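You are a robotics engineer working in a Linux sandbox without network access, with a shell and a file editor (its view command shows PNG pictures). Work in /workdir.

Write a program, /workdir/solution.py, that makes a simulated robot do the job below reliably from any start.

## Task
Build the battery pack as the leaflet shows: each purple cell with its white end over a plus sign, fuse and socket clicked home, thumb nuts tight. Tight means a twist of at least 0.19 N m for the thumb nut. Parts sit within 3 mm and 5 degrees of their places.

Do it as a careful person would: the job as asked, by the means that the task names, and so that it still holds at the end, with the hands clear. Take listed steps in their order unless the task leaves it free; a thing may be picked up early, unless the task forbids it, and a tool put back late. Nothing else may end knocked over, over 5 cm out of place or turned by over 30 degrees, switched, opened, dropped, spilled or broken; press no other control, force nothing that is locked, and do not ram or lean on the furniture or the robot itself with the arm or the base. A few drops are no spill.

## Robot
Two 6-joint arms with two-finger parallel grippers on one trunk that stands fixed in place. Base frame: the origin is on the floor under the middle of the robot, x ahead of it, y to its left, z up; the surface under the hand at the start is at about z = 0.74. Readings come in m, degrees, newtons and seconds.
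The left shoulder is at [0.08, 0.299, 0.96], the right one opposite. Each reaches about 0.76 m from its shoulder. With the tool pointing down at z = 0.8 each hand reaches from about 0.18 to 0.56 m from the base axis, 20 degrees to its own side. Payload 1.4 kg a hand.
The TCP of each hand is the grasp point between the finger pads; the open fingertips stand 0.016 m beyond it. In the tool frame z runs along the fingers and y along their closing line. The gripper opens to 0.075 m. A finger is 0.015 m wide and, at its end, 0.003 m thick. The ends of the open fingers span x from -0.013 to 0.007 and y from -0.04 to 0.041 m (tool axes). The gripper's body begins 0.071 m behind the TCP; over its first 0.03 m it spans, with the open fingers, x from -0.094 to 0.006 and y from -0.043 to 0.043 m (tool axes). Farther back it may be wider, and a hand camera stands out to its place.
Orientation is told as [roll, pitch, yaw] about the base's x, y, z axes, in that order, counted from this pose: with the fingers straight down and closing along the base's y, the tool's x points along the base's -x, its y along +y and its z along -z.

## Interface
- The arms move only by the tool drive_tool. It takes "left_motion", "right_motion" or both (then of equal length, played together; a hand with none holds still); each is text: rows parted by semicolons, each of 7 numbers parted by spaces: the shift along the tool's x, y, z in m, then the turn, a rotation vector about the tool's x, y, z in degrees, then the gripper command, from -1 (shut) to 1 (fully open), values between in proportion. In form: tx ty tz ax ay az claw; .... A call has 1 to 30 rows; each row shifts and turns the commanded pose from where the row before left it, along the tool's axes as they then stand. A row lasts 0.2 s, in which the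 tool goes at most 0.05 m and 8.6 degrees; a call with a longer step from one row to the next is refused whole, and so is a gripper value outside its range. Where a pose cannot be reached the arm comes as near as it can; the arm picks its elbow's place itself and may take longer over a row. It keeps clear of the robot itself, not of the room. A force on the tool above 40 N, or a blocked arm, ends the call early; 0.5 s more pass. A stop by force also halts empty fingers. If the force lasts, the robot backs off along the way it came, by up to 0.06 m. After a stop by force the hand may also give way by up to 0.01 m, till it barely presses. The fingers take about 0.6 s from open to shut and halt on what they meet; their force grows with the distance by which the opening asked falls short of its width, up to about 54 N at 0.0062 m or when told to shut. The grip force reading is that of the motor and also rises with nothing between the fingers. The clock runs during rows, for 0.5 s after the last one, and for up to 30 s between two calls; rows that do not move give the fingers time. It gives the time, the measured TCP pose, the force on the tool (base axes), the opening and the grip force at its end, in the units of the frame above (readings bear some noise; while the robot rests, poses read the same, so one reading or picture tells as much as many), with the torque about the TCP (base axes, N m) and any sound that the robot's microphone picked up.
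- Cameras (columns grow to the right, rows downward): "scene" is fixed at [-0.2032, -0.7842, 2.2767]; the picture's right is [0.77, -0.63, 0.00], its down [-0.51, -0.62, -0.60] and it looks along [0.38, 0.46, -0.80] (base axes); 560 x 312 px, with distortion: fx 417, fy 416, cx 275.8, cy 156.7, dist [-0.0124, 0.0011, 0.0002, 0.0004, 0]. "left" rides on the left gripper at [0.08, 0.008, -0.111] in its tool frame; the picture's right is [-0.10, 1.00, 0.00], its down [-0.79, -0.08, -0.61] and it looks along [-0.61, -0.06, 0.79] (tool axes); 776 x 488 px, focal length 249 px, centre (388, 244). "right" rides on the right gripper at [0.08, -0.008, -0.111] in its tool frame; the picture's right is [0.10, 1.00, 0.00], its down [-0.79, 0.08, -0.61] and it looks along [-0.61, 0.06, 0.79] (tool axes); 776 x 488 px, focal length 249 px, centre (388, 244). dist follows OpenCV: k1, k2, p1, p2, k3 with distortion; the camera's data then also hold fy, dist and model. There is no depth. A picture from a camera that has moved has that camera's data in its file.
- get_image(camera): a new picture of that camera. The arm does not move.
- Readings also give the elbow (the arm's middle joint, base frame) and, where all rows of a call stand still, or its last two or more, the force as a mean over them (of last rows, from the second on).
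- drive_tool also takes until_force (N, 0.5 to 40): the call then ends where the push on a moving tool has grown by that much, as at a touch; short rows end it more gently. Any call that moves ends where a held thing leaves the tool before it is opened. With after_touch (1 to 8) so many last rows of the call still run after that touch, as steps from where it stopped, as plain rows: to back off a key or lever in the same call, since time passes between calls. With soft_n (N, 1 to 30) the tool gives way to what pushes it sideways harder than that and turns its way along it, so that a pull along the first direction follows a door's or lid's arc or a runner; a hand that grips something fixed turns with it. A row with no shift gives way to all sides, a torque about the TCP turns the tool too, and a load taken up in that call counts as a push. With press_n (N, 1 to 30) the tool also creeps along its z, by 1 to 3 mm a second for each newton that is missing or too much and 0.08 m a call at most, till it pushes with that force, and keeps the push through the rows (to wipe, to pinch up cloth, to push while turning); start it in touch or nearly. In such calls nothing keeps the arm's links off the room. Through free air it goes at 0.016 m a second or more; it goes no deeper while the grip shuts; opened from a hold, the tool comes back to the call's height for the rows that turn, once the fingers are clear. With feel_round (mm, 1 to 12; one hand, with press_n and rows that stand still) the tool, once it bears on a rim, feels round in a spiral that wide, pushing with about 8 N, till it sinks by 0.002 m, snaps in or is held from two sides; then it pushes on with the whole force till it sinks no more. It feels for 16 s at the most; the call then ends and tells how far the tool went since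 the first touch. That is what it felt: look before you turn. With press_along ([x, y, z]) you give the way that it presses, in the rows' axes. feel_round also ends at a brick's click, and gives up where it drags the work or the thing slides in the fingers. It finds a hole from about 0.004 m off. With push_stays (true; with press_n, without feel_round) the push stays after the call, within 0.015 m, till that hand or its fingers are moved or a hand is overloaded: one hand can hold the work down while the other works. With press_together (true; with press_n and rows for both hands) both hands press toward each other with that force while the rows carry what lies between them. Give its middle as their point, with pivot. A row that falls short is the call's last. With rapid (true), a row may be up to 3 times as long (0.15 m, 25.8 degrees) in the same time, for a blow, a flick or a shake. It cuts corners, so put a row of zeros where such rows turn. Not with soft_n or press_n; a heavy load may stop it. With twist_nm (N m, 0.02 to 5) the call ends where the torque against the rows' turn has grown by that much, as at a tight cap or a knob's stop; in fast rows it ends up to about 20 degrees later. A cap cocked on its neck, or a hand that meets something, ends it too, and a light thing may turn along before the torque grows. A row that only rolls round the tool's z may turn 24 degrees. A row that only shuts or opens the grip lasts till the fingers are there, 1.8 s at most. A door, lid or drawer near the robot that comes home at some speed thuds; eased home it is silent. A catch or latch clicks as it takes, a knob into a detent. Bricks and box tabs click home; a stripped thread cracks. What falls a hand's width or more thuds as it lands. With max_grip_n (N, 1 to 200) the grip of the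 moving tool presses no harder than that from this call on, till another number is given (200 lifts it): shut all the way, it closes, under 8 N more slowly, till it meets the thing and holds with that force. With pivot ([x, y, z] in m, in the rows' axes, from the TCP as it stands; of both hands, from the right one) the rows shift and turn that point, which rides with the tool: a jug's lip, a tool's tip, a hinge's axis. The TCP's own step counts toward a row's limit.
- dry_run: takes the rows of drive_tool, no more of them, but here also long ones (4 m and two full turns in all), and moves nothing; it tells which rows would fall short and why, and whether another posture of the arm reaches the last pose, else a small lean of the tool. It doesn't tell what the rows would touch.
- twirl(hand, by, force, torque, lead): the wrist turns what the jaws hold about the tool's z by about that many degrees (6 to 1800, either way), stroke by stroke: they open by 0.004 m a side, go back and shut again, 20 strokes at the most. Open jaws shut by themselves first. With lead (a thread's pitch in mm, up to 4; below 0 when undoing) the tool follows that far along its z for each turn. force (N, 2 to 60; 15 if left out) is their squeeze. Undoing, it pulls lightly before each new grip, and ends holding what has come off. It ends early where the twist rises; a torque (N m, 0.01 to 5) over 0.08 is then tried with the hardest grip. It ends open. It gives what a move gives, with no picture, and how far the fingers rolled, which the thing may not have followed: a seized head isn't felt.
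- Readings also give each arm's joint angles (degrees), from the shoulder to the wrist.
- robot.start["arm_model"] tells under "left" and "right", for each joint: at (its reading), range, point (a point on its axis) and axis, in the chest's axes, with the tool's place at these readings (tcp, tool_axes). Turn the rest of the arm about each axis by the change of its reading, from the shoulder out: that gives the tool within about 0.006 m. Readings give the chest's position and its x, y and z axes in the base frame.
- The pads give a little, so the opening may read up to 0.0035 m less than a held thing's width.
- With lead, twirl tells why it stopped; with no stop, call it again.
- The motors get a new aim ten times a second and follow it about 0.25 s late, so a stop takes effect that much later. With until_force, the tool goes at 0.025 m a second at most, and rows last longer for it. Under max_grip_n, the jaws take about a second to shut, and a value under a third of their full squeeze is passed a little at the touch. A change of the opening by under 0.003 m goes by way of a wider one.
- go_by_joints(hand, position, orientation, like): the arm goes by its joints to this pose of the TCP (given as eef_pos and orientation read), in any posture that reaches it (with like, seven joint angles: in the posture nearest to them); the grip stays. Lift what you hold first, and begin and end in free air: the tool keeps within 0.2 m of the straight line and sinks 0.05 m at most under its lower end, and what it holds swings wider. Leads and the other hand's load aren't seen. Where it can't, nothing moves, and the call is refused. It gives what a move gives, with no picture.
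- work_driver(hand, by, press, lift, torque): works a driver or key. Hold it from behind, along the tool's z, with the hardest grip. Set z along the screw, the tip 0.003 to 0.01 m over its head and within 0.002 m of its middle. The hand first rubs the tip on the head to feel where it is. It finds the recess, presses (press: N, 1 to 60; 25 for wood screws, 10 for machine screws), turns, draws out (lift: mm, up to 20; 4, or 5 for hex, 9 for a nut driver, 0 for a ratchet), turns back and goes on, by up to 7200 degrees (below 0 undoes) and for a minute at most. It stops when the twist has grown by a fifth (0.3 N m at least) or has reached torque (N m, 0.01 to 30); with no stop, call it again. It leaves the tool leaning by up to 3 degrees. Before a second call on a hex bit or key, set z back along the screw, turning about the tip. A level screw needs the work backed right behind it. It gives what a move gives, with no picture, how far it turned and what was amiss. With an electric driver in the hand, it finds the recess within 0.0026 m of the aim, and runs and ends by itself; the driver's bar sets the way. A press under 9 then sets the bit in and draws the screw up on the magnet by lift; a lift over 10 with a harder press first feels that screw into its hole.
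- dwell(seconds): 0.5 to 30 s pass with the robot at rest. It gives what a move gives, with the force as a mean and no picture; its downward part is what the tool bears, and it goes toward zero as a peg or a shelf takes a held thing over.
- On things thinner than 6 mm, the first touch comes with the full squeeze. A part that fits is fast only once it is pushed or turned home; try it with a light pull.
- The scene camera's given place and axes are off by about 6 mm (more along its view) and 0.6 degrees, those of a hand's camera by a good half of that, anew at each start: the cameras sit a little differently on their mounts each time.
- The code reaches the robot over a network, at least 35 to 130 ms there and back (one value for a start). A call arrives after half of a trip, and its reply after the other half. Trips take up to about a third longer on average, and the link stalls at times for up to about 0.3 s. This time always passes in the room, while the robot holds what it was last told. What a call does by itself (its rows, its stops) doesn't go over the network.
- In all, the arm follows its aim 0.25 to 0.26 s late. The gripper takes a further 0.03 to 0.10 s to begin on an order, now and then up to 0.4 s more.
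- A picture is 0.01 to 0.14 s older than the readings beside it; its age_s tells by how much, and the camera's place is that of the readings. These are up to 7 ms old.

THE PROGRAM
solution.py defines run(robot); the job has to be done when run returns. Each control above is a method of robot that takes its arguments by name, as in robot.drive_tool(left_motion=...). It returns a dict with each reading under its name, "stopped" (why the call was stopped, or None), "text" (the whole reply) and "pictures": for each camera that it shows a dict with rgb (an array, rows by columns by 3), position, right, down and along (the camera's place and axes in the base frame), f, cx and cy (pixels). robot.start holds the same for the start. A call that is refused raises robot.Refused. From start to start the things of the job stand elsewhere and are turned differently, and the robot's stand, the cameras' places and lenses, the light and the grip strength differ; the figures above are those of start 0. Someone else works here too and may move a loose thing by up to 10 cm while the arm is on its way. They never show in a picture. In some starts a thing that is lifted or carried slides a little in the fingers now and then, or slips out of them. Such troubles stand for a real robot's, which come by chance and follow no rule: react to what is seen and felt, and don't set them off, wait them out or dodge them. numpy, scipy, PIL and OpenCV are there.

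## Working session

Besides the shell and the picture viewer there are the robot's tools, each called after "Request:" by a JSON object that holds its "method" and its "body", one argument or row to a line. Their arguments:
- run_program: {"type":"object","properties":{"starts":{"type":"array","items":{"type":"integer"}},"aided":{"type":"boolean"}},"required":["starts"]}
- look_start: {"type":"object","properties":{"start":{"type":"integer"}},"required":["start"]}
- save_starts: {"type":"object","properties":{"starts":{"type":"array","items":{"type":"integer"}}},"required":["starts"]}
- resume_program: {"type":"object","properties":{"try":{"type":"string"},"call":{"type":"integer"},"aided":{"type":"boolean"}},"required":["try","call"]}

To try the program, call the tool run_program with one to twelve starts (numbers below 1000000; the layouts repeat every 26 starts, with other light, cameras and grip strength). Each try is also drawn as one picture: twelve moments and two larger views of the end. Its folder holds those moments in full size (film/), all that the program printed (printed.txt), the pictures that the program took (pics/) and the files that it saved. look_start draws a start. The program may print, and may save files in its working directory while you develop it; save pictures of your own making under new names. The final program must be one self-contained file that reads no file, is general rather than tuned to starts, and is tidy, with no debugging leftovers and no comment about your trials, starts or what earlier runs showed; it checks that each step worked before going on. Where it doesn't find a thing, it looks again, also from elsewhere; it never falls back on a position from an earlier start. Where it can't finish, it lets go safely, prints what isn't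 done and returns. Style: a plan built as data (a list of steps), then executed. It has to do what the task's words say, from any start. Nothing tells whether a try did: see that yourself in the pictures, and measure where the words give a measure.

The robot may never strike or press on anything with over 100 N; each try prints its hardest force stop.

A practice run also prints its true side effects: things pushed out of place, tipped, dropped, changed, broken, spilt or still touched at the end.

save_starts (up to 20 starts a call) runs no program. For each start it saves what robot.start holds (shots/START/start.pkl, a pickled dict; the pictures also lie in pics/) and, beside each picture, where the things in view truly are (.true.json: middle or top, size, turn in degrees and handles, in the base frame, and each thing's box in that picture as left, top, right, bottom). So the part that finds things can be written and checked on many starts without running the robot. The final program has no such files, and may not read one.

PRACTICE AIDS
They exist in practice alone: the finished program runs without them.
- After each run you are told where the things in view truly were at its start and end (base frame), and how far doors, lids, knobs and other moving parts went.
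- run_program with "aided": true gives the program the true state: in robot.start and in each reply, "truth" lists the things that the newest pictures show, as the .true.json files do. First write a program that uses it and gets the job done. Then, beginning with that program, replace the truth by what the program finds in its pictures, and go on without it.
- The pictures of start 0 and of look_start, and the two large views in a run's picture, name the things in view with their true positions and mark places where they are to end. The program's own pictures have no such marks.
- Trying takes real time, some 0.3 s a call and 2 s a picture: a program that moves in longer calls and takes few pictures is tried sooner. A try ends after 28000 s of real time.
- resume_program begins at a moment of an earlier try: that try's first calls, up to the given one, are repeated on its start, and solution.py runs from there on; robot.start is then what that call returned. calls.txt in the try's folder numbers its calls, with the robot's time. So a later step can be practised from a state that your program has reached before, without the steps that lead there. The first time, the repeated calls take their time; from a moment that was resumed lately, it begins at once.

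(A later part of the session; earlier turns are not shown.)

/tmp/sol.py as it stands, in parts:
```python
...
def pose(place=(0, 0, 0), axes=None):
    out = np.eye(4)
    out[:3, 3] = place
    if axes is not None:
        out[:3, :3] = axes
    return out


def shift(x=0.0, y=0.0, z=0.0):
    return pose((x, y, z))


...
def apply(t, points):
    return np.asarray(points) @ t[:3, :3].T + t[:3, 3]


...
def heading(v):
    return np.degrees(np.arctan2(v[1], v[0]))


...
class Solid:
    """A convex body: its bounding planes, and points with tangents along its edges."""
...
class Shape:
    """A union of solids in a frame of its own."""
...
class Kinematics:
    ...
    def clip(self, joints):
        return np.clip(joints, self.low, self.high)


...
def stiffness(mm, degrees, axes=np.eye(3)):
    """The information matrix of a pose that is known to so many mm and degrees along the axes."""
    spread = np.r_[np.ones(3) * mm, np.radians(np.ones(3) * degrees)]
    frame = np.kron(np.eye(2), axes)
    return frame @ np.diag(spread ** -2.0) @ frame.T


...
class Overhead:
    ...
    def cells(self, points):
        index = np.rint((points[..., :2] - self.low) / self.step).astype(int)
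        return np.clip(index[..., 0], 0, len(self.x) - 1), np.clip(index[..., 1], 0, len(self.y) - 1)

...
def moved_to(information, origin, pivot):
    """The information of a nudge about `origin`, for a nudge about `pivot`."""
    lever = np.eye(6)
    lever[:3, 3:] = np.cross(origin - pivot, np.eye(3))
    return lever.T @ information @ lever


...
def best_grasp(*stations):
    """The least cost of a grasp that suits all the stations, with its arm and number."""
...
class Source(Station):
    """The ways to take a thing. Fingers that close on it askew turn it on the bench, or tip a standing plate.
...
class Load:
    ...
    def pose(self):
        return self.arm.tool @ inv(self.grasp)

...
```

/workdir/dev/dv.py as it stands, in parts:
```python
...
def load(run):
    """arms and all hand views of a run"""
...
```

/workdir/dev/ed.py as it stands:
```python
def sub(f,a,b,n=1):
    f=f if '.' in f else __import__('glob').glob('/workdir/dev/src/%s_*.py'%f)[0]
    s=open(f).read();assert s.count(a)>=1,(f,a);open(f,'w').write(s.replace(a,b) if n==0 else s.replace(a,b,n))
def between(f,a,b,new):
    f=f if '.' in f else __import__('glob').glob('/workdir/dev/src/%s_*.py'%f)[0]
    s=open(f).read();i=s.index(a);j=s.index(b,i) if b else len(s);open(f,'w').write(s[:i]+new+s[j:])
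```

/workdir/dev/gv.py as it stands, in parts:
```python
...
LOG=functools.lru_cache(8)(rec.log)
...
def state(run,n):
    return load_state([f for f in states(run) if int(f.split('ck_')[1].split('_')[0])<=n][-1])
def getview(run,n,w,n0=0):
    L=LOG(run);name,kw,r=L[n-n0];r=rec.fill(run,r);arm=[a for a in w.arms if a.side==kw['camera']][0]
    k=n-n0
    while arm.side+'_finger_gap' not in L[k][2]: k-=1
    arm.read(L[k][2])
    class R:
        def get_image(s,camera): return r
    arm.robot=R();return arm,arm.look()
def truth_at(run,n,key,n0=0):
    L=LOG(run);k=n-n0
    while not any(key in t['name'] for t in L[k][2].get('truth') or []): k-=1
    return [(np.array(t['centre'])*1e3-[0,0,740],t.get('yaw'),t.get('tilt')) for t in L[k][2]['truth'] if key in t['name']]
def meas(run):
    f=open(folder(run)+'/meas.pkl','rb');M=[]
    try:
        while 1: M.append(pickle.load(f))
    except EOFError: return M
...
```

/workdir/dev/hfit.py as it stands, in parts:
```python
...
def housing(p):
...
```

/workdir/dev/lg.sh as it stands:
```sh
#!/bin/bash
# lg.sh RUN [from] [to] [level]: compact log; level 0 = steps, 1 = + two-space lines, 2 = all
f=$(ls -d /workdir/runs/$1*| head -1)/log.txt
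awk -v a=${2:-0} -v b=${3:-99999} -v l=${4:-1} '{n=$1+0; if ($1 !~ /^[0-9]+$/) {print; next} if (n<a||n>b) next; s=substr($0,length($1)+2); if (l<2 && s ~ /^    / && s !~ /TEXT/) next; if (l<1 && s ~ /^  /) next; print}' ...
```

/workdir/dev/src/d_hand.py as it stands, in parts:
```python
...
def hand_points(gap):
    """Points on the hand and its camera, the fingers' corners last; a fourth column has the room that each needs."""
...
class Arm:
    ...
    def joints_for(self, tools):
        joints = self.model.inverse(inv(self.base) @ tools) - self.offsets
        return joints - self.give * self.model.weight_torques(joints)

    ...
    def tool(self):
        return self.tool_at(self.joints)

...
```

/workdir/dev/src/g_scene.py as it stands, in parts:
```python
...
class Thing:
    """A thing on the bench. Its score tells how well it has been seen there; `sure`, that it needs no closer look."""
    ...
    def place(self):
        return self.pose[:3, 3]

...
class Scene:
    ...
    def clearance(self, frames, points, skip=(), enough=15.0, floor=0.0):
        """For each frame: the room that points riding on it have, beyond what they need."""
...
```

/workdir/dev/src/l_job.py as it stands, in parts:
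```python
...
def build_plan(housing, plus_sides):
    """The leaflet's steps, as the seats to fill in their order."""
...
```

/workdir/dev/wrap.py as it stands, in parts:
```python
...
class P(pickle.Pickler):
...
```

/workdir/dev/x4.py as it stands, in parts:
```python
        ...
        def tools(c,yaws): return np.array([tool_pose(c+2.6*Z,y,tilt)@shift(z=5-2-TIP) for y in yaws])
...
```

View /workdir/v/a.png

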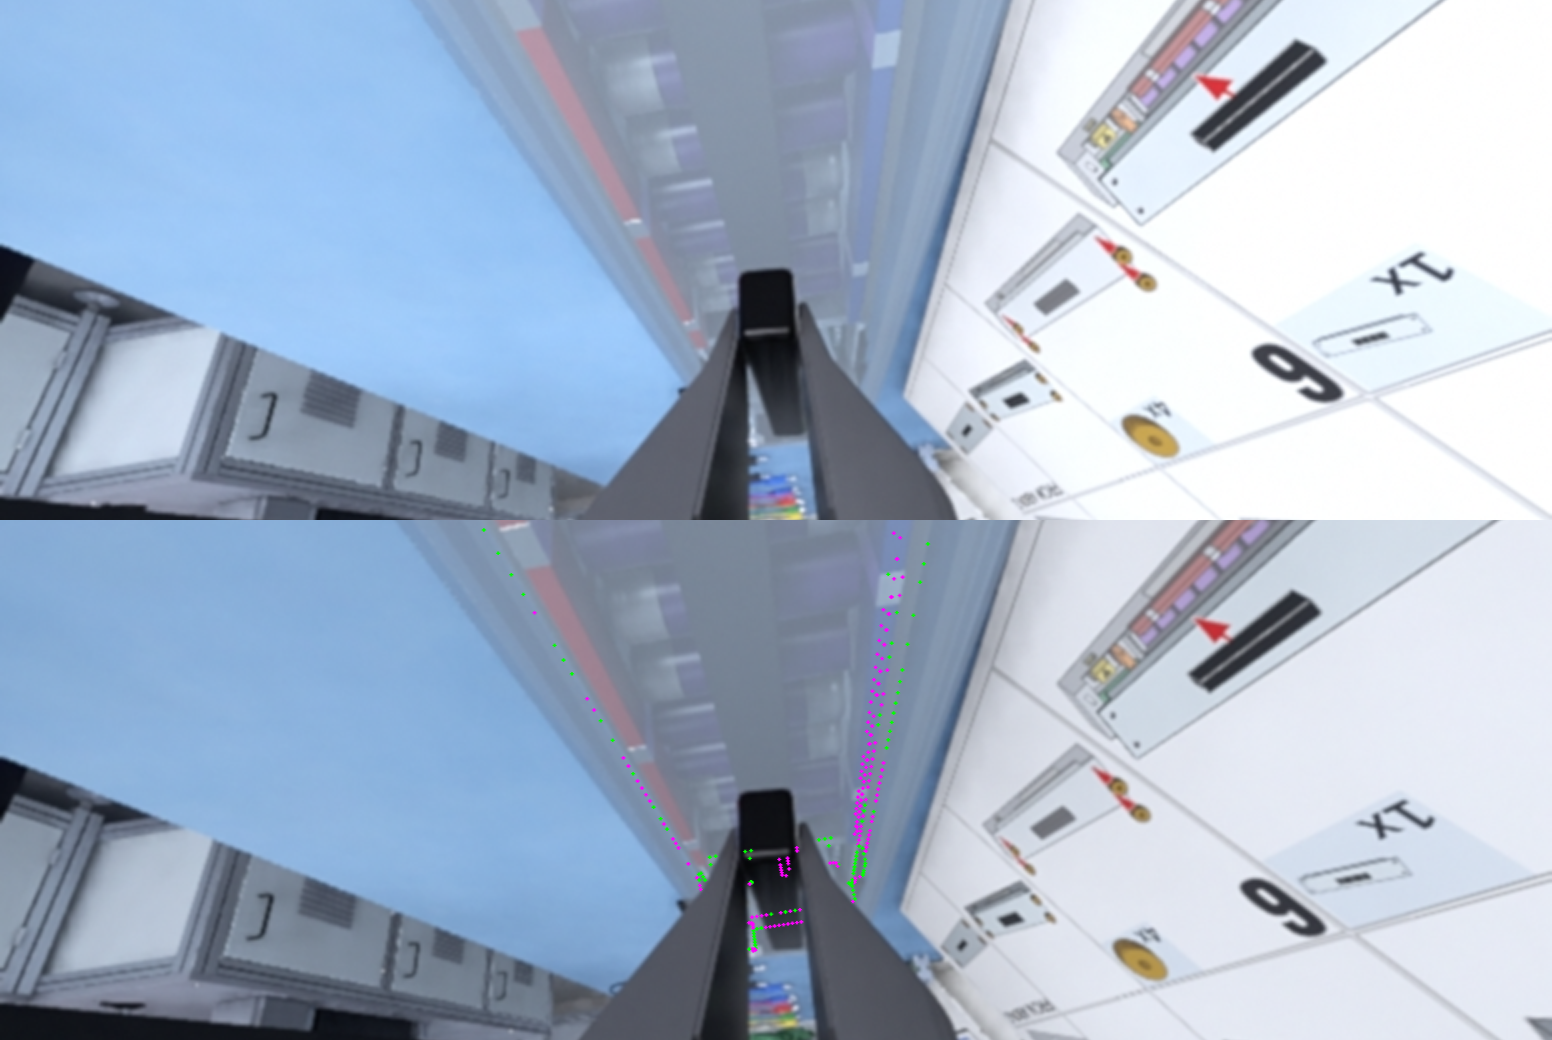

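```bash
cd /workdir/dev; sed -n 85,215p src/a_geom.py; cat me2.py
```

```text
# ---------------------------------------------------------------- solids and shapes

class Solid:
    """A convex body: its bounding planes, and points with tangents along its edges."""

    def __init__(self, planes, corners, paint, points=(), tangents=(), spine=(), radius=0.0):
        self.planes, self.corners, self.paint, self.radius = np.array(planes, float), corners, paint, radius
        self.points, self.tangents, self.spine = (
            np.reshape(a, (-1, 3)) for a in (points, tangents, spine))


def along(a, b, step):
    """Evenly spread points between a and b, and the tangent at each."""
    a, b = np.array(a, float), np.array(b, float)
    count = max(1, int(np.linalg.norm(b - a) / step + 0.37))
    share = (np.arange(count)[:, None] + 0.5) / count
    return a + share * (b - a), np.tile(unit(b - a), (count, 1))


def box(x, y, z, paint, step=4.0):
    """A box between the given bounds. With step 0 its edges aren't looked for in pictures."""
    bounds = np.sort([x, y, z], axis=1)
    planes = [[*(s * np.eye(3)[i]), s * bounds[i, k]] for i in range(3) for k, s in enumerate((-1, 1))]
    thick = bounds[:, 1] - bounds[:, 0] > 0.3
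    edges = []
    for corner in itertools.product(*[(0, 1) if t else (1,) for t in thick]):
        for i in range(3):
            if step and corner[i] == 0:
                a = bounds[range(3), corner]
                b = a.copy()
                b[i] = bounds[i, 1]
                edges.append(along(a, b, step))
    return Solid(planes, grid(*bounds), paint, *[np.vstack(e) for e in zip(*edges)])


def rod(axis, middle, radius, ends, paint, step=3.0):
    """A cylinder along axis 0, 1 or 2; `middle` holds the other two coordinates."""
    w = np.eye(3)[axis]
    u, v = np.delete(np.eye(3), axis, 0)
    foot = middle[0] * u + middle[1] * v

    def ring(count):
        a = np.arange(count)[:, None] * 2 * np.pi / count
        return np.cos(a) * u + np.sin(a) * v

    planes = [[*n, n @ foot + radius * np.cos(np.pi / 16)] for n in ring(16)]
    planes += [[*-w, -min(ends)], [*w, max(ends)]]
    corners = np.vstack([foot + e * w + radius * ring(16) for e in ends])
    if not step:
        return Solid(planes, corners, paint)
    out = ring(max(10, int(2 * np.pi * radius / step + 0.37)))
    thick = abs(ends[1] - ends[0]) > 0.3
    rims = ends if thick else ends[1:]
    points = np.vstack([foot + e * w + radius * out for e in rims])
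    tangents = np.vstack([np.cross(w, out) for _ in rims])
    spine = along(foot + ends[0] * w, foot + ends[1] * w, step)[0] if thick else ()
    solid = Solid(planes, corners, paint, points, tangents, spine, radius)
    solid.axis = w
    return solid


def hull(corners, paint, edges=(), step=2.0):
    """The convex hull of the corners; `edges` lists the pairs of corners to look for."""
    corners = np.array(corners, float)
    equations = ConvexHull(corners).equations * [1, 1, 1, -1]
    planes = equations[np.unique(equations.round(4), axis=0, return_index=True)[1]]
    lines = [along(corners[a], corners[b], step) for a, b in edges]
    return Solid(planes, corners, paint, *[np.vstack(e) for e in zip(*lines)])


class Shape:
    """A union of solids in a frame of its own."""

    def __init__(self, solids):
        self.solids = solids
        self.paints = np.array([s.paint for s in solids])
        self.corners = np.vstack([s.corners for s in solids])
        self.bounds = np.array([self.corners.min(0), self.corners.max(0)])
        self.points = np.vstack([s.points for s in solids])
        self.tangents = np.vstack([s.tangents for s in solids])
        rods = [s for s in solids if len(s.spine)]
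        self.spine = np.vstack([np.zeros((0, 7))] + [
            np.c_[s.spine, np.tile([*s.axis, s.radius], (len(s.spine), 1))] for s in rods])
        self.groups = []
        for count in sorted({len(s.planes) for s in solids}):
            index = np.array([i for i, s in enumerate(solids) if len(s.planes) == count])
            planes = np.array([solids[i].planes for i in index], np.float32).transpose(1, 0, 2)
            self.groups.append((index, np.ascontiguousarray(planes)))

    def outline(self, eye):
        """Edge points and tangents, with the contours of the rods as seen from the eye."""
        middle, axis, radius = self.spine[:, :3], self.spine[:, 3:6], self.spine[:, 6:]
        out = eye - middle
        out -= axis * (out * axis).sum(1, keepdims=True)
        lean = np.minimum(radius / (np.linalg.norm(out, axis=1, keepdims=True) + 1e-9), 1)
        out = unit(out)
        side = np.cross(axis, out) * np.sqrt(1 - lean ** 2)
        contours = [middle + radius * (lean * out + s * side) for s in (1, -1)]
        return np.vstack([self.points] + contours), np.vstack([self.tangents, axis, axis])

    def may_meet(self, eye, rays):
        """Which rays from the eye pass through the shape's bounding box."""
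        cross = (self.bounds - eye)[:, None] / np.where(rays == 0, 1e-9, rays)
        return np.maximum(cross.min(0).max(1), 0) <= cross.max(0).min(1) + 1e-6

    def cast(self, eye, rays):
        """For each ray from the eye: the multiple of it to the first hit, the solid, the normal."""
        rays = rays.astype(np.float32)
        each = np.arange(len(rays))
        reach, solid, normal = np.full(len(rays), np.inf), np.zeros(len(rays), int), np.zeros_like(rays)
        for index, planes in self.groups:
            room = (planes[..., 3] - planes[..., :3] @ eye.astype(np.float32))[..., None]
            rate = (planes[..., :3].reshape(-1, 3) @ rays.T).reshape(*planes.shape[:2], -1)
            rate[rate == 0] = 1e-9
            cross = room / rate
            entries = np.where(rate < 0, cross, np.float32(0))
            enter = entries.max(0)
            leave = np.where(rate > 0, cross, np.float32(np.inf)).min(0)
            enter[(enter > leave) | (enter <= 0)] = np.inf
            first = enter.argmin(0)
            hit = each[enter[first, each] < reach]
            reach[hit], solid[hit] = enter[first[hit], hit], index[first[hit]]
            normal[hit] = planes[entries[:, first[hit], hit].argmax(0), first[hit], :3]
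        return reach, solid, normal

    def distance(self, points):
        """A lower bound of each point's distance from the shape; below zero inside it."""
        points = np.c_[points, -np.ones(len(points))].astype(np.float32)
        return np.min([(planes.reshape(-1, 4) @ points.T).reshape(*planes.shape[:2], -1).max(0).min(0)
                       for _, planes in self.groups], axis=0)
"""python me2.py RUN names: each in-hand measure: error of now / fit / taken against truth; frame offset from the seated parts"""
from wrap import *
from l_job import *
import rec,re
for d in sorted(glob.glob('/workdir/runs/%s*'%sys.argv[1])):
    if not os.path.exists(d+'/meas.pkl'): continue
    O=[[float(x) for x in re.findall(r'-?\d+\.?\d*',l.split('truth')[1])] for l in open(d+'/log.txt') if ' truth (' in l]
    O=np.array([np.array(o[:3])-o[-3:] for o in O]);O=O[np.abs(O).max(1)<18];off=np.median(O,0)*[1,1,0] if len(O) else np.zeros(3)
    f=open(d+'/meas.pkl','rb');print(d[-11:],'offset',off)
    try:
      while 1:
        m=pickle.load(f)
        if m['truth'] is None or not any(k in m['name'] for k in sys.argv[2:]): continue
        t=apply(inv(m['H']),m['truth'][0]-off);T=m['tool'];cam=apply(T,(80,0,-111));el=np.degrees(np.arcsin(unit(cam-m['now'][:3,3])[2]))
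        print('  ',m['n'],m['name'][:7],m['side'][0],'el %d'%el,'sc %.2f'%m['score'],'now',m['now'][:3,3]-t,'fit',m['fit'][:3,3]-t,'taken',m['taken'][:3,3]-t,'z',t[2].round(1),'tilt',m['truth'][2])
    except EOFError: pass
```

```bash
cd /workdir/dev; python - <<'E'
from ed import *
sub('a','''            np.reshape(a, (-1, 3)) for a in (points, tangents, spine))
''','''            np.reshape(a, (-1, 3)) for a in (points, tangents, spine))
        self.axis = np.array(axis)

    def moved(self, at):
        normals, axes = self.planes[:, :3] @ at[:3, :3].T, at[:3, :3]
        return Solid(np.c_[normals, self.planes[:, 3] + normals @ at[:3, 3]], apply(at, self.corners), self.paint,
                     apply(at, self.points), self.tangents @ axes.T, apply(at, self.spine), self.radius, axes @ self.axis)
''')
sub('a','spine=(), radius=0.0):','spine=(), radius=0.0, axis=Z):')
sub('a','''    solid = Solid(planes, corners, paint, points, tangents, spine, radius)
    solid.axis = w
    return solid
''','''    return Solid(planes, corners, paint, points, tangents, spine, radius, w)
''')
E
cat > q3.py <<'E'
from gv import *
import sys,re
def true_housing(run):
    L=LOG(run);P={}
    for name,kw,r in L:
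        for t in r.get('truth') or []:
            c=np.array(t['centre'])*1e3-[0,0,740]
            if 'plate' in t['name'] and 24<c[2]<28 and t['tilt']==0: P[round(c[0]/30)]=c
    c=np.array(list(P.values()));return np.array([(c[:,0].max()+c[:,0].min())/2,c[:,1].mean()-40.45,2])
VE=Shape(LID.shape.solids+[box((-43.5,43.5),(-157,157),(-6.5,-3.2),"base",5)])
res=[]
for run in sys.argv[1:]:
    M=[m for m in meas(run) if m['name']=='lid' and m['truth'][0][2]>66]
    w=state(run,M[0]['n']);H=w.housing.pose;T=true_housing(run);plan=build_plan(H,PLUS_SIDES)
    seats=[s for s in plan[:14] if any(t.kind is s.kind and np.linalg.norm(t.place-s.place)<6 for t in w.scene.things)]
    PACK=Shape(HOUSING.solids+[so.moved(inv(H)@s.pose) for s in seats for so in s.kind.shape.solids])
    for m in M[:7]:
        arm,view=getview(run,m['n'],w);grasp=inv(m['now'])@m['tool'];lid=arm.tool@inv(grasp);t=m['truth'][0]-T
        view.contrast=VEIL
        pri=moved_to(stiffness(2.5,.5),arm.tool[:3,3],H[:3,3])
        fit=Fit([view],PACK,H,pri,[(LID.shape,lid)],(5,3,2,1.5),900);view.contrast=1
        E=fit.pose@inv(H)
        ax=np.kron(np.eye(2),arm.tool[:3,:3]);tip=shift(z=TIP-4)
        pads=moved_to(ax@stiffness(np.array([4,.4,4]),np.array([.7,1.5,.7]))@ax.T,(arm.tool@tip)[:3,3],lid[:3,3])
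        f2=Fit([view],VE,lid,pads,[],(6,3.5,2,1.5),400,shaded=True)
        o=lambda p:np.r_[p[:3,3]-t,heading(p[:3,0]*np.sign(p[0,0]))]
        r=[o(m['now']),o(inv(H)@lid),o(inv(fit.pose)@lid),o(inv(fit.pose)@f2.pose)];res.append(r)
        print(run[-8:],m['n'],len(seats),*[np.round(x,1) for x in r],'%.2f %.2f'%(fit.share,f2.share),'yaw',90-m['truth'][1]%180)
print(np.sqrt((np.array(res)**2).mean(0)).round(2))
E
python q3.py 031_start0 031_start1 031_start2 031_start10 030_start8 030_start9 2>&1 | sed -E 's/ +/ /g; s/\[ /[/g'
```

```text
1_start0 1243 13 [0.1 0.2 0.2 -1.7] [0.8 1.4 1.5 -1.7] [0.6 0.7 0. -1.9] [0. 1.3 -0.2 -1.8] 0.54 0.48 yaw 2.0
1_start0 1248 13 [-0.9 0.1 0.3 1.2] [0.2 1.8 1.4 1. ] [0.2 0.7 0. 1. ] [-0.7 1.2 0.2 0.9] 0.57 0.55 yaw -1.0
1_start0 1251 13 [-0.1 -0.4 -1.1 -0.4] [0.6 1.6 0.8 -0.4] [0.4 0.7 -0.6 -0.5] [-0.7 1.2 -0.1 -0.5] 0.51 0.43 yaw 1.0
1_start0 1267 13 [1.5 0.2 -0.4 -0.8] [-0.4 1.4 0.4 -0.7] [1.3 0.8 -0. -0.9] [0.5 1.6 0.8 -1. ] 0.50 0.48 yaw 1.0
1_start0 1272 13 [1. 0.7 0.5 0.4] [0.2 0.9 0.4 0.4] [1.3 0.4 -0.2 0.3] [0.8 1.4 0.2 0.2] 0.55 0.48 yaw 0.0
1_start0 1277 13 [1.2 -1. -0.9 0.1] [-0.1 0.8 -0.2 0.2] [1.2 0.4 -0.6 0.1] [0.8 1.1 0. 0. ] 0.55 0.48 yaw 0.0
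1_start0 1297 13 [2.4 -1.4 0. 0.4] [-0.8 -1.7 1. 0.2] [2.2 -0.5 0.5 0.3] [1.5 0.5 1.2 0.1] 0.54 0.44 yaw 0.0
1_start1 883 13 [-1.1 -0.4 -1.3 0.2] [-0.1 -1.5 -0.9 -0. ] [-1.2 -0.7 -1.6 0.4] [-1.5 -0. -1.2 0.4] 0.38 0.63 yaw 0.0
1_start1 886 13 [-1.2 -1.1 -0.2 0.1] [0.9 -1.5 1.4 -0.2] [-0.1 -0.6 -0.3 0.2] [-0.6 0.1 -0.5 0.2] 0.37 0.66 yaw 0.0
1_start1 889 13 [-2.9 -0.5 -0.2 -0.3] [0.3 -0.2 1.8 -0.5] [-0.7 0.2 0.1 -0.1] [-1.3 0.6 0.6 -0.1] 0.38 0.66 yaw 0.0
1_start1 902 13 [-6.5 -1.4 -0.9 0.2] [-1.1 0.4 0.3 0. ] [-0.6 -0.3 0.3 0. ] [-1.3 -1.1 3.3 0. ] 0.33 0.68 yaw 0.0
1_start1 905 13 [-1.3 -0.9 0.9 -0.5] [-2. 0.7 -0.1 -0.4] [-1.2 -0.4 -0.3 -0.2] [-1. 0.2 -0.7 -0.3] 0.36 0.61 yaw 1.0
1_start1 908 13 [-1.8 -0.8 0.6 0.2] [-1.6 -0.8 0. 0.2] [-0.8 -0.7 -0.1 0.4] [-0.9 -0.1 -0.7 0.4] 0.38 0.68 yaw 0.0
1_start1 928 13 [-1.3 0.2 -0.5 -0.1] [-0.4 -1.9 0.3 -0.4] [-0.9 0.2 -0.7 0. ] [-1. -0.4 1. 0.1] 0.39 0.71 yaw 0.0
1_start2 667 14 [-0.9 -1.8 0.2 0.5] [-0.3 0.7 2.8 0.4] [-0.5 -0.3 0.4 0.5] [0.4 -0.4 -0.5 0.2] 0.34 0.49 yaw 0.0
1_start2 672 14 [-1.9 -4.4 -1. -0. ] [-0.8 1. 3.4 -0.1] [-1.4 -0.6 0.3 -0.1] [-0.3 -1.6 -0.8 -0.4] 0.38 0.52 yaw 1.0
1_start2 685 14 [0.3 -3.2 2.7 1.4] [-0.1 -1.1 4.8 1.3] [0.4 -1.7 3.3 1.5] [1.3 0.9 4.3 0.9] 0.38 0.29 yaw 0.0
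1_start2 690 14 [-0.8 -2. 1.7 -1.4] [0. 0.5 2.4 -1.4] [0. -1.3 1.2 -1.3] [1. -2. 0.4 -1.6] 0.39 0.53 yaw 2.0
1_start2 695 14 [-1.3 -3. -1.7 -0. ] [-0. 2.6 1.5 0.1] [-0.9 -0.7 0.2 0. ] [-0.1 -1.1 -0.8 -0.4] 0.38 0.48 yaw 1.0
1_start2 700 14 [-1.7 -2. -0.1 0. ] [0. 1.8 2.1 0. ] [-0.7 -0.7 0. -0. ] [-0. -1.1 -0.5 -0.1] 0.36 0.40 yaw 0.0
1_start2 717 14 [-1.3 -1.7 0.4 1. ] [-0.9 -0.2 1.8 0.8] [-0.8 -0.7 0.5 1. ] [0.4 -0.5 0.4 1.1] 0.34 0.39 yaw 0.0
_start10 910 14 [0.2 0.7 2.5 0.6] [-0.7 1.6 2.7 0.5] [-0. 0.6 2.4 0.6] [-1. 4.3 0.8 0.6] 0.40 0.60 yaw 0.0
_start10 915 14 [-0.2 0.5 2.6 0.4] [-1. 0.9 2.9 0.2] [-0.8 0.8 2.1 0.7] [-1.4 0.6 -0.4 0.6] 0.40 0.67 yaw 0.0
Traceback (most recent call last):
 File "/workdir/dev/q3.py", line 14, in <module>
 w=state(run,M[0]['n']);H=w.housing.pose;T=true_housing(run);plan=build_plan(H,PLUS_SIDES)
 ~~~~~~~~~~~~^^^^^
 File "/workdir/dev/q3.py", line 9, in true_housing
 c=np.array(list(P.values()));return np.array([(c[:,0].max()+c[:,0].min())/2,c[:,1].mean()-40.45,2])
 ~^^^^^
IndexError: too many indices for array: array is 1-dimensional, but 2 were indexed
```

```bash
cd /workdir/dev; cat src/b_arm.py | sed -n 1,84p; W=150 ./lg.sh 031_start1 678 683 2;  W=150 ./lg.sh 031_start1 893 898 2; W=150 ./lg.sh 031_start10 298 302 2
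```

```text
from a_geom import *  # dev

# ---------------------------------------------------------------- kinematics
# Joints, in degrees: swing, shoulder, elbow, wrist pitch, wrist side, roll.

JOINT_LOW = np.array([-110.0, -70, 11, -68, -80, -114])
JOINT_HIGH = np.array([110.0, 110, 155, 98, 80, 114])
INWARD_SWING = 68.0
JOINT_AXES = (Z, Y, Y, Y, X, Z)
LINK_MASSES = ((1, 0.8, (0, 0, 132)), (2, 1.0, (0, 0, 126)), (3, 0.8, (0, 0, 37)), (5, 0.7, (4, 0, 67)))
OFFSET_SPREAD = np.array([1.0, 1.5, 1.5, 2, 2, 4])
USUAL_GIVE = np.array([0, 0.05, 0.1, 0.7, 0.7, 0])
GIVE_SPREAD = np.array([0.01, 0.06, 0.15, 0.4, 0.4, 0.3])
POINTING_DOWN = turn(Y, 180)


def tool_pose(place, yaw=0.0, forward=0.0, roll=0.0):
    """A tool pose: fingers down, then rolled, tipped forward and turned about the vertical."""
    return shift(*place) @ turn(Z, yaw) @ turn(Y, -forward) @ turn(X, roll) @ POINTING_DOWN


class Kinematics:
    def __init__(self, start, side):
        model = start["arm_model"][side]
        points = np.array(model["point"]) * 1000
        foot, shoulder, _, elbow, wrist, cross, roll = points
        roll_axis = unit(np.array(model["axis"][6]))
        centre = roll + roll_axis * ((cross - roll) @ roll_axis)
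        self.foot = np.r_[foot[:2], shoulder[2] - BENCH_Z] + np.array(start["chest position"]) * 1000
        self.lengths = np.linalg.norm([(shoulder - foot) * [1, 1, 0], elbow - shoulder,
                                       wrist - elbow, centre - wrist], axis=1)
        self.tool_offset = np.array(model["tool_axes"]) @ (np.array(model["tcp"]) * 1000 - centre)
        self.links = [shift(*self.foot), shift(x=self.lengths[0]),
                      *(shift(z=length) for length in self.lengths[1:]), np.eye(4)]
        self.low, self.high = JOINT_LOW.copy(), JOINT_HIGH.copy()
        (self.low if side == "left" else self.high)[0] = -np.sign(self.foot[1]) * INWARD_SWING

    def frames(self, joints):
        frames, frame = [], np.eye(4)
        for i, (link, axis) in enumerate(zip(self.links, JOINT_AXES)):
            frame = frame @ link @ turn(axis, joints[..., i])
            frames.append(frame)
        return frames

    def forward(self, joints):
        return self.frames(joints)[-1] @ shift(*self.tool_offset)

    def weight_torques(self, joints):
        frames = self.frames(joints)
        torques = np.zeros(joints.shape)
        for link, mass, middle in LINK_MASSES:
            place = frames[link] @ np.r_[middle, 1.0]
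            for i in range(1, link + 1):
                lever, axis = place - frames[i][..., 3], frames[i][..., :3, :3] @ JOINT_AXES[i]
                torques[..., i] += mass * 0.00981 * (lever[..., 0] * axis[..., 1] - lever[..., 1] * axis[..., 0])
        return torques

    def inverse(self, tools):
        """The joints for tool poses. Out of reach, the elbow comes out below zero."""
        offset, upper, fore, link = self.lengths
        axes = tools[..., :3, :3]
        centre = tools[..., :3, 3] - axes @ self.tool_offset - self.foot
        swing = np.arctan2(centre[..., 1], centre[..., 0])
        cos, sin = np.cos(swing)[..., None], np.sin(swing)[..., None]
        radial = cos * axes[..., 0, :] + sin * axes[..., 1, :]
        lateral = cos * axes[..., 1, :] - sin * axes[..., 0, :]
        pitch = np.arctan2(radial[..., 2], axes[..., 2, 2]) % (2 * np.pi)
        side = -np.arcsin(np.clip(lateral[..., 2], -1, 1))
        roll = np.arctan2(lateral[..., 0], lateral[..., 1])
        out = np.hypot(centre[..., 0], centre[..., 1]) - offset - link * np.sin(pitch)
        up = centre[..., 2] - link * np.cos(pitch)
        stretch = (out ** 2 + up ** 2 - upper ** 2 - fore ** 2) / (2 * upper * fore)
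        elbow = np.arccos(np.clip(stretch, -1, 1))
        shoulder = np.arctan2(out, up) - np.arctan2(fore * np.sin(elbow), upper + fore * np.cos(elbow))
        wrist = pitch - shoulder - elbow
        elbow = elbow - np.maximum(stretch - 1, 0)
        return np.degrees(np.stack([swing, shoulder, elbow, wrist, side, roll], -1))

    def slack(self, joints):
        """Degrees left to the nearest joint limit; below zero beyond it."""
        return np.minimum(joints - self.low, self.high - joints).min(-1)

    def clip(self, joints):
        return np.clip(joints, self.low, self.high)
678 wiggle 1.43 [-4.2 -0.7 -0.5]
679 down 0.00 [3.5 4.5 9.6 1.8 -0.9 0.5] [-3.6 -1.5 2.1]
681 REFUSED row 11 steps farther than a row can; nothing moved
681 wiggle 2.35 [3.6 0.9 -0.9]
682 down 5.98 [2.5 0.6 7.3 0.1 -1.2 -0.6] [-4.8 -0.6 0.1]
683 ways [5.0]
893 wiggle 0.75 [0.4 0.3 0.4]
894 down 5.68 [3.4 1.5 8.6 0.4 -0.7 0 ] [-5.4 -2.1 7.1]
896 REFUSED row 11 steps farther than a row can; nothing moved
896 wiggle 2.71 [4.8 -0.2 0.3]
897 down 8.51 [3 1.9 8.6 1 -1.4 0.1] [-5.1 -1.2 0.9]
898 ways [4.400000095367432]
298 wiggle 1.73 [-5.7 -3.3 4.9]
299 down 0.00 [7 7 11.1 2.3 -1.3 0.5] [1.8 -3.1 12.9]
301 REFUSED row 13 steps farther than a row can; nothing moved
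301 wiggle 2.76 [4 2.4 3.7]
302 down 6.94 [2.2 4.1 4.8 0.6 -1 -0.7] [-2.6 -0.9 6.1]
```

```bash
cd /workdir/dev; cat src/f_calib.py; W=200 ./lg.sh 031_start12 0 9999 2 | grep -n -B12 -m1 "robot's body" | cut -c1-260
```

```text
from d_hand import *  # dev
from e_parts import *  # dev

# ---------------------------------------------------------------- calibration

EDGE_NOISE = 1.0


def moved_to(information, origin, pivot):
    """The information of a nudge about `origin`, for a nudge about `pivot`."""
    lever = np.eye(6)
    lever[:3, 3:] = np.cross(origin - pivot, np.eye(3))
    return lever.T @ information @ lever


def measure_mount(arm, views):
    """Finds from the fingers' outlines how the camera sits on the hand; gives how well it is known."""
    prior = stiffness(3.5, 0.4)

    def finger_edges(mount, reach):
        found = []
        for view in views:
            bare = copy.copy(view)
            bare.camera, bare.riders = np.eye(4), []
            edges = Edges(bare, hand_shape(view.gap), inv(mount))
            edges.search(inv(mount), reach)
            found.append(edges)
        return found

    def settle(mount):
        for reach in (7, 4, 2.5, 1.5):
            found = finger_edges(mount, reach)
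            for scale in (0.8 * reach, 0.5 * reach, 0.5 * reach):
                hand, told = inv(mount), arm.told_mount[:3, :3]
                terms = [edges.equations(hand, scale) for edges in found]
                lever = np.eye(6)
                lever[:3, 3:] = np.cross(hand[:3, 3], np.eye(3))
                lever = -lever @ np.kron(np.eye(2), told.T)
                information = lever.T @ sum(t[0] for t in terms) @ lever / EDGE_NOISE ** 2 + prior
                pull = lever.T @ sum(t[1] for t in terms) / EDGE_NOISE ** 2 + prior @ difference(arm.told_mount, mount)
                mount = nudged(mount, np.linalg.solve(information, pull))
        return sum(edges.support(inv(mount)) for edges in found), mount, information

    starts = [arm.told_mount @ shift(x, y) for x, y in ((0, 0), (4, 0), (-4, 0), (0, 5), (0, -5))]
    _, arm.mount, information = max(map(settle, starts), key=lambda result: result[0])
    return information


def fit_housing(view, guess, enough):
    """The housing's pose in one view. Its ribs repeat, so other guesses are tried till the fit is good enough."""
    fits = []
    for x, y in ((0, 0), (0, 11), (0, -11), (0, 24), (0, -24), (10, 0), (-10, 0)):
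        fits.append(Fit([view], HOUSING, guess @ shift(x, y), stiffness(12, 3), reaches=(7, 4, 2.5, 1.5), most=450))
        if fits[-1].share > enough or fits[0].count < 250:
            break
    return max(fits, key=lambda fit: fit.share)


class Calibration:
    """The housing's pose and each arm's errors, such that they explain all sightings of the housing."""

    WOBBLE = np.linalg.inv(stiffness(0.6, 0.1))

    def __init__(self, arms, mount_information, housing):
        self.arms, self.housing = arms, housing
        self.sightings, self.shares = {arm: [] for arm in arms}, {arm: [] for arm in arms}
        self.first_housing, self.first_mounts = housing, {arm: arm.mount for arm in arms}
        blocks = [stiffness(np.array([50, 50, 0.01]), np.array([0.001, 0.001, 10]))]
        for arm in arms:
            blocks += [np.diag(OFFSET_SPREAD ** -2.0), np.diag(GIVE_SPREAD ** -2.0), mount_information[arm],
                       stiffness(np.array([1.5, 1.5, 5]), np.array([0.3, 0.3, 0.01]))]
        self.prior = block_diag(*blocks)
        self.values = np.zeros(len(self.prior))

    def adopt(self, values):
        self.housing = nudged(self.first_housing, values[:6])
        for arm, own in zip(self.arms, values[6:].reshape(-1, 4, 6)):
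            arm.offsets, arm.give = own[0], USUAL_GIVE + own[1]
            arm.mount = nudged(self.first_mounts[arm], own[2])
            arm.base = nudged(shift(*arm.model.foot), own[3]) @ shift(*-arm.model.foot)

    def add(self, view, fit):
        information = moved_to(fit.information / EDGE_NOISE ** 2, fit.pose[:3, 3], view.camera[:3, 3])
        spread = np.linalg.inv(information + stiffness(100, 30)) + self.WOBBLE
        view.sighting = inv(fit.pose) @ view.camera, self.WOBBLE @ np.linalg.inv(spread)
        self.sightings[view.arm].append((view.joints, view.sighting[0], np.linalg.cholesky(np.linalg.inv(spread)).T))
        self.shares[view.arm].append(fit.share)
        view.arm.sharpness = np.median(self.shares[view.arm])
        self.solve()

    def take(self, views):
        """Adds the views that show the housing, those from postures like known ones first; sets all their cameras."""
        def strangeness(view):
            return min(np.abs(view.joints - sighting[0]).max() for sighting in self.sightings[view.arm])

        for _ in range(2):
            waiting = [view for view in views if not view.sighting]
            while waiting:
                view = waiting.pop(np.argmin([strangeness(view) for view in waiting]))
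                self.situate(view)
                if (view.tints_at(apply(self.housing, grid(0, range(-150, 151, 50), 20))) != UNSEEN).sum() > 1:
                    fit = fit_housing(view, self.housing, view.arm.sharpness * 0.85)
                    note("   take", view.arm.side, fit.share, fit.count, difference(fit.pose, self.housing) * [1, 1, 1, 57, 57, 57])  # dev
                    if fit.share > view.arm.sharpness * 0.8 and fit.support > 130:
                        self.add(view, fit)
        for view in views:
            self.situate(view)

    def misses(self, arm):
        joints, cameras, roots = map(np.array, zip(*self.sightings[arm]))
        return np.einsum("nij,nj->ni", roots, difference(arm.tool_at(joints) @ arm.mount, self.housing @ cameras))

    def solve(self):
        for _ in range(2):
            normal, pull = self.prior.copy(), -self.prior @ self.values
            for number, arm in enumerate(self.arms):
                if not self.sightings[arm]:
                    continue
                own = np.r_[0:6, 6 + 24 * number:30 + 24 * number]
                trials = []
                for change in np.vstack([np.eye(len(self.values))[own] * 1e-4, np.zeros(len(self.values))]):
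                    self.adopt(self.values + change)
                    trials.append(self.misses(arm))
                miss = trials[-1]
                size = (miss ** 2).sum(1, keepdims=True)
                weight = 1 / np.sqrt(1 + size / max(15, 2 * np.median(size), size[-1, 0] * (len(size) < 4)))
                jacobian = ((np.array(trials[:-1]) - miss) * weight).reshape(len(own), -1) / 1e-4
                normal[np.ix_(own, own)] += jacobian @ jacobian.T
                pull[own] -= jacobian @ (miss * weight).ravel()
            self.values = self.values + np.linalg.solve(normal, pull)
            self.adopt(self.values)

    def situate(self, view):
        """Sets the view's camera pose from the calibration and from what the view itself shows of the housing."""
        view.arm.situate(view)
        if view.sighting:
            camera, gain = view.sighting
            view.camera = nudged(view.camera, gain @ difference(self.housing @ camera, view.camera))
189-337 held [0.5, 0.48, 0.5, 0.49, 0.35, 0.48, 0.2] 0 32 [0.8 0 -0.7 0 -0.2 0 ] [0.4 0 0.1 0 -0.8 -0.1] gap 16.60
190-337 inserted 10.71 8.00 [-1 0.1 2.1 0 -1 -0.5]
191-340 housing 0.68 658 1 err [2.5 -0.5 1.6 0 0 0.1]
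192-340 seat 0.66 0.60 miss 2.21 0.19 [-0.3 -1.1 -0.2 0 0 1.8]
193-340 truth (([468., -38., 19]), -90.0, 23) seat [476.6 -56.9 18.8]
194-340 ===== cell 7 t 965 cpu 193
195-340 plan first 0.17 last 2.55 direct 6.18
196-340 move cell [268 51 13] right w 18.40 open 32.40 skew 0.00 cost 2.86 joints [65 32 108 21 0 -111] direct
197-345 hover 0.78 0.73 90 [-1.4 1.2 0.8 0 0 0.1]
198-347 settle 2.60 1.02
199-349 settle 3.95 6.60
200-350 down [2.2 -1.7 6.8 0.1 -0.3 -0.3] [-0.2 -2.2 0.9]
201:351 TEXT out of reach | ["right hand out of reach, approached as far as the arm can: row 2 (row 2: the arm would meet the robot's body; short by 0.003 m and 0.0 degrees)"]
```

```bash
cd /workdir/dev; python - <<'E'
from ed import *
sub('b','''    def clip(self, joints):
        return np.clip(joints, self.low, self.high)''','''    def clip(self, joints):
        """The nearest joints within their limits. An elbow that has to bend more leaves the arm pointing as it did."""
        bend = np.maximum(self.low[2] - np.maximum(joints[..., 2:3], 0), 0)
        return np.clip(joints - bend * (0, 0.5, 0, 0.5, 0, 0), self.low, self.high)''')
E
W=150 ./lg.sh 031_start1 636 654 1; cat > q4.py <<'E'
from gv import *
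import sys
run,n=sys.argv[1],int(sys.argv[2]);w=state(run,n);sc=w.scene
t=max((t for t in sc.things if t.kind is CELL),key=lambda t:t.place[0]);print(t.place,heading(t.pose[:3,0]),t.pose[2,:3],w.housing.place)
print([ (o.kind.name,o.place.round()) for o in sc.things if o is not t and np.linalg.norm(o.place-t.place)<110 and o.kind is not CELL])
print([ (np.round(c[0]),c[1]) for c in truth_at(run,50,'cell') if c[0][0]>620])
i,j=sc.area.cells(t.place);print(sc.heights[i-6:i+16:2,j-16:j+17:2].astype(int))
S=Source(sc,w.arms,t);print(np.isfinite(S.costs).sum((1,2)))
for a,arm in enumerate(w.arms):
    for p,g in sorted(np.argwhere(np.isfinite(S.costs[a])).tolist(),key=lambda pg:S.costs[a,pg[0],pg[1]])[:400:50]:
        tool=S.poses[p]@S.grasps.tools[g];P=hand_points(S.grasps.widths[g]+5)
        r=np.array([sc.clearance(tool,P[k:k+1],[t])[0] for k in range(0,len(P))]);k=r.argmin()
        print(arm.side,S.skews[p],S.costs[a,p,g].round(1),arm.joints_for(tool).round(),r[k].round(1),P[k,:3].round(),apply(tool,P[k,:3]).round())
E
python q4.py 031_start1 636
```

```text
636 seat 0.60 0.60 miss 0.68 0.52 [0.3 0.2 0.5 0 0 0.7]
636 truth (([569., 18., 19]), 90.0, 0) seat [571 9.9 18.8]
636 ===== cell 5 t 1663 cpu 297
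636 plan first inf last 3.96 direct inf
636 TROUBLE the cell can't be reached
642 match cell 0.71 -> [0.63, 0.65, 0.53, 0.0, 0.11, 0.15, 0.04] [-3.7 -3.3 1.9 0 0 0.2]
642 plan first inf last 3.96 direct inf
642 TROUBLE the cell can't be reached
648 match cell 0.65 -> [0.63, 0.57, 0.18, 0.06, 0.1, 0.11, 0.0] [1.8 3.4 1.2 0 0 0.2]
648 plan first inf last 3.96 direct inf
648 TROUBLE the cell can't be reached
654 match cell 0.63 -> [0.68, 0.68, 0.71] [0.8 -1.3 -0.7 -1.6 1.3 -0.5]
654 plan first inf last 3.96 direct inf
654 TROUBLE the cell can't be reached
654 STUCK the cell 5 could not be put in
654 truth (([569., -26., 19]), -90.0, 37) seat [570.5 -12.3 18.8]
654 ===== bar t 1728 cpu 336
[664.1   6.5   9.1] 43.78844374662827 [-0.  0.  1.] [570.  -41.6   2. ]
[('housing', array([570., -42.,   2.])), ('blue plate', array([605.,  -3.,  27.]))]
[(array([659.,  18.,   9.]), -45.0)]
[[  0   0   0   0   0   0   0   0   0   0   0   0   0   0   0   0   0]
 [  0   0   0   0   0   0   0   0   0   0   0   0   0   0   0   0   0]
 [  0   0   0   0   0   0   0   0   0   0   0   0   0   0   0   0   0]
 [  0   0   0   0   0   0   0   0   0   0   0   0   0   0   0   0   0]
 [  0   0   0   0   0   0   0   0   0   0   0   0   0   0   0   0   0]
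 [  0   0   0   0   0   0   0   0   0   0   0   0   0   0   0   0   0]
 [  0   0   0   0   0   0   0   0   0   0   0   0   0   0   0   0   0]
 [  0   0   0   0   0   0   0   0   0   0   0   0   0   0   0   0   0]
 [300 300 300 300 300 300 300 300 300 300 300 300   0   0   0   0   0]
 [300 300 300 300 300 300 300 300 300 300 300 300 300 300   0   0   0]
 [300 300 300 300 300 300 300 300 300 300 300 300 300 300 300  90   0]]
[ 51 102]
left 0 3.5 [-21.  79.  23.  34.  18.  14.] -10.2 [  95.  -20. -104.] [545. 102.  21.]
left -24 16.5 [-28.  82.  16.  40. -23. -49.] -7.3 [  95.  -20. -104.] [535. -55.  31.]
right 0 2.2 [ 27.  71.  39.  23.  -7. -20.] -5.6 [  95.   20. -104.] [526. -95.  24.]
right -12 7.2 [ 26.  81.  18.  34. -10.  -1.] -7.8 [  95.  -20. -104.] [546. -93.  24.]
right -24 14.4 [32. 83. 15. 37. 14.  1.] -6.0 [  95.  -20. -104.] [526. -61.  30.]
```

```bash
cd /workdir/dev; cat > q5.py <<'E'
from gv import *
import sys,j_plan,d_hand,time
hp=d_hand.hand_points
for run in sys.argv[1:]:
    w=state(run,95);sc=w.scene;H=w.housing.pose;print(run,H[:3,3])
    plan=build_plan(H,PLUS_SIDES)
    for t in list(sc.things):
        if not t.kind.holds or t.place[0]<600 or t.kind in PLATES: continue
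        out=[]
        for stage in (0,2,15):
            s2=copy.copy(sc);s2.things=sc.things+[Thing(s.kind,s.pose) for s in plan[:stage]]
            for dare in (1,0.3):
                j_plan.hand_points=lambda g:hp(g)*[1,1,1,dare]
                out.append(round(float(best_grasp(Source(s2,w.arms,t))[0]),1))
        print('  ',t.kind.name,t.place.round(),round(heading(t.pose[:3,0])),out)
E
python q5.py 031_start0 031_start1 031_start2 031_start4 031_start10
```

```text
031_start0 [580.   17.3   2. ]
   fuse [ 674. -126.    4.] 22 [2.6, 2.2, 2.6, 2.2, 5.5, 2.9]
   cell [683. 147.   9.] -124 [3.2, 3.0, 4.0, 3.0, 6.8, 5.7]
031_start1 [570.  -41.6   2. ]
   socket [ 623. -419.   22.] 154 [0.3, 0.3, 0.3, 0.3, 0.3, 0.3]
   nut [ 717. -517.    8.] -23 [3.6, 3.6, 3.6, 3.6, 3.6, 3.6]
   cell [662.   7.   9.] 44 [inf, 6.0, inf, inf, inf, inf]
031_start2 [571.6  15.6   2. ]
031_start4 [ 567.8 -122.2    2. ]
   nut [ 674. -524.    8.] -22 [1.7, 1.7, 1.7, 1.7, 1.7, 1.7]
   nut [ 755. -514.    8.] -30 [inf, inf, inf, inf, inf, inf]
   cell [666. -68.   9.] 137 [5.0, 3.7, 5.8, 5.3, inf, inf]
   fuse [ 603. -595.    7.] 121 [1.1, 1.1, 1.1, 1.1, 1.1, 1.1]
031_start10 [526.5 -94.4   2. ]
   nut [ 635. -466.    8.] -9 [0.5, 0.5, 0.5, 0.5, 0.5, 0.5]
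   socket [ 614. -237.   16.] 65 [0.8, 0.8, 0.8, 0.8, 0.8, 0.8]
   fuse [ 726. -441.   14.] -29 [1.2, 1.1, 1.1, 1.1, 1.1, 1.1]
```

Request:
{"method": "save_starts", "body": {
  "starts": [13,14,15,16,17,18,19,20,21,22,23,24,25]
}}

```text
shots/13: start.pkl, pics/000_scene.true.json, pics/000_right.true.json, pics/000_left.true.json
shots/14: start.pkl, pics/000_scene.true.json, pics/000_right.true.json, pics/000_left.true.json
shots/15: start.pkl, pics/000_scene.true.json, pics/000_right.true.json, pics/000_left.true.json
shots/16: start.pkl, pics/000_scene.true.json, pics/000_right.true.json, pics/000_left.true.json
shots/17: start.pkl, pics/000_scene.true.json, pics/000_right.true.json, pics/000_left.true.json
shots/18: start.pkl, pics/000_scene.true.json, pics/000_right.true.json, pics/000_left.true.json
shots/19: start.pkl, pics/000_scene.true.json, pics/000_right.true.json, pics/000_left.true.json
shots/20: start.pkl, pics/000_scene.true.json, pics/000_right.true.json, pics/000_left.true.json
shots/21: start.pkl, pics/000_scene.true.json, pics/000_right.true.json, pics/000_left.true.json
shots/22: start.pkl, pics/000_scene.true.json, pics/000_right.true.json, pics/000_left.true.json
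shots/23: start.pkl, pics/000_scene.true.json, pics/000_right.true.json, pics/000_left.true.json
shots/24: start.pkl, pics/000_scene.true.json, pics/000_right.true.json, pics/000_left.true.json
shots/25: start.pkl, pics/000_scene.true.json, pics/000_right.true.json, pics/000_left.true.json
```

```bash
cd /workdir/dev; cat > q6.py <<'E'
import json,glob,numpy as np,pickle
for s in range(26):
    T={}
    for f in glob.glob('/workdir/shots/%d/pics/000_*.true.json'%s):
        J=json.load(open(f));J=J if isinstance(J,list) else J.get('things',J)
        for t in J:
            if 'centre' in t: T[(t['name'],tuple(t['centre']))]=t
    out=[];names={}
    for t in T.values():
        c=np.array(t['centre'])*1e3-[0,0,740];r=min(np.hypot(c[0]-80,c[1]-y) for y in(299,-299));n=t['name'].split()[-1];names[n]=names.get(n,0)+1
        if n in('cell','nut','fuse','socket','board','plate','lid','bar') and (r>610 or c[0]<215 or (t['tilt']%90>4 and t['tilt']%90<86)): out.append('%s(%d,%d,%d r%d y%d t%d)'%(n,*c,r,t['yaw'],t['tilt']))
    print(s,len(T),' '.join(out))
print(names)
E
python q6.py
```

```text
0 16 cell(437,178,9 r376 y-112 t101) board(387,-231,21 r314 y-72 t20)
1 16 cell(659,18,9 r643 y-45 t0) fuse(572,-255,12 r493 y-52 t97)
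2 16 cell(467,225,14 r394 y149 t9) board(567,-407,13 r498 y160 t7)
3 16 cell(416,195,13 r351 y7 t7) cell(242,368,13 r176 y55 t7)
4 16 cell(666,-81,9 r625 y45 t0) plate(690,189,21 r619 y-61 t0) nut(663,-534,7 r628 y-66 t0)
5 16 cell(238,393,13 r183 y-19 t9) board(176,-157,10 r171 y80 t0)
6 16 cell(291,459,13 r264 y32 t9) board(337,-162,22 r291 y49 t21)
7 16 cell(214,241,9 r146 y-167 t0) socket(610,-609,16 r614 y-57 t0)
8 16 cell(260,208,13 r201 y48 t10) nut(440,-607,11 r473 y38 t44)
9 16 cell(465,317,13 r385 y-12 t8) board(348,-452,19 r308 y93 t32)
10 16 cell(476,144,14 r425 y-13 t9) cell(342,313,13 r262 y29 t9) board(298,-482,18 r284 y113 t15) fuse(741,-419,4 r671 y167 t90)
11 16 board(560,-37,13 r546 y129 t10)
12 16 
13 16 board(519,-451,14 r464 y-149 t7)
14 16 cell(333,289,9 r253 y-73 t39) board(385,-362,18 r311 y-147 t13) fuse(713,-526,4 r672 y46 t90) nut(593,-414,14 r525 y105 t7)
15 16 cell(339,348,9 r263 y148 t158) cell(409,130,13 r369 y-139 t9) cell(302,305,14 r222 y-6 t10) board(529,-489,14 r487 y88 t13) fuse(452,-256,21 r374 y-90 t5)
16 16 cell(611,166,9 r547 y-85 t76)
17 16 
18 16 
19 16 cell(328,92,9 r323 y-112 t135) board(344,-366,20 r272 y-38 t17)
20 16 cell(380,172,12 r325 y-23 t6) board(182,-366,10 r122 y14 t0) nut(366,-235,10 r293 y40 t41)
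21 16 cell(201,204,15 r153 y104 t14) board(311,-359,13 r238 y68 t6) bar(209,-329,7 r132 y-67 t0)
22 16 cell(296,299,13 r216 y29 t10) board(322,-361,18 r249 y-38 t13)
23 16 cell(684,-66,9 r647 y-161 t0) cell(387,177,13 r330 y-75 t19)
24 16 cell(382,286,9 r302 y76 t67) board(634,-437,13 r570 y112 t6) fuse(562,-349,12 r484 y-91 t97) socket(656,-581,16 r641 y159 t0)
25 16 cell(455,212,13 r384 y-7 t8) board(339,-534,20 r349 y65 t18) fuse(662,-574,4 r643 y-27 t90)
{'cell': 8, 'plate': 2, 'board': 1, 'bar': 1, 'lid': 1, 'fuse': 1, 'socket': 1, 'nut': 1}
```

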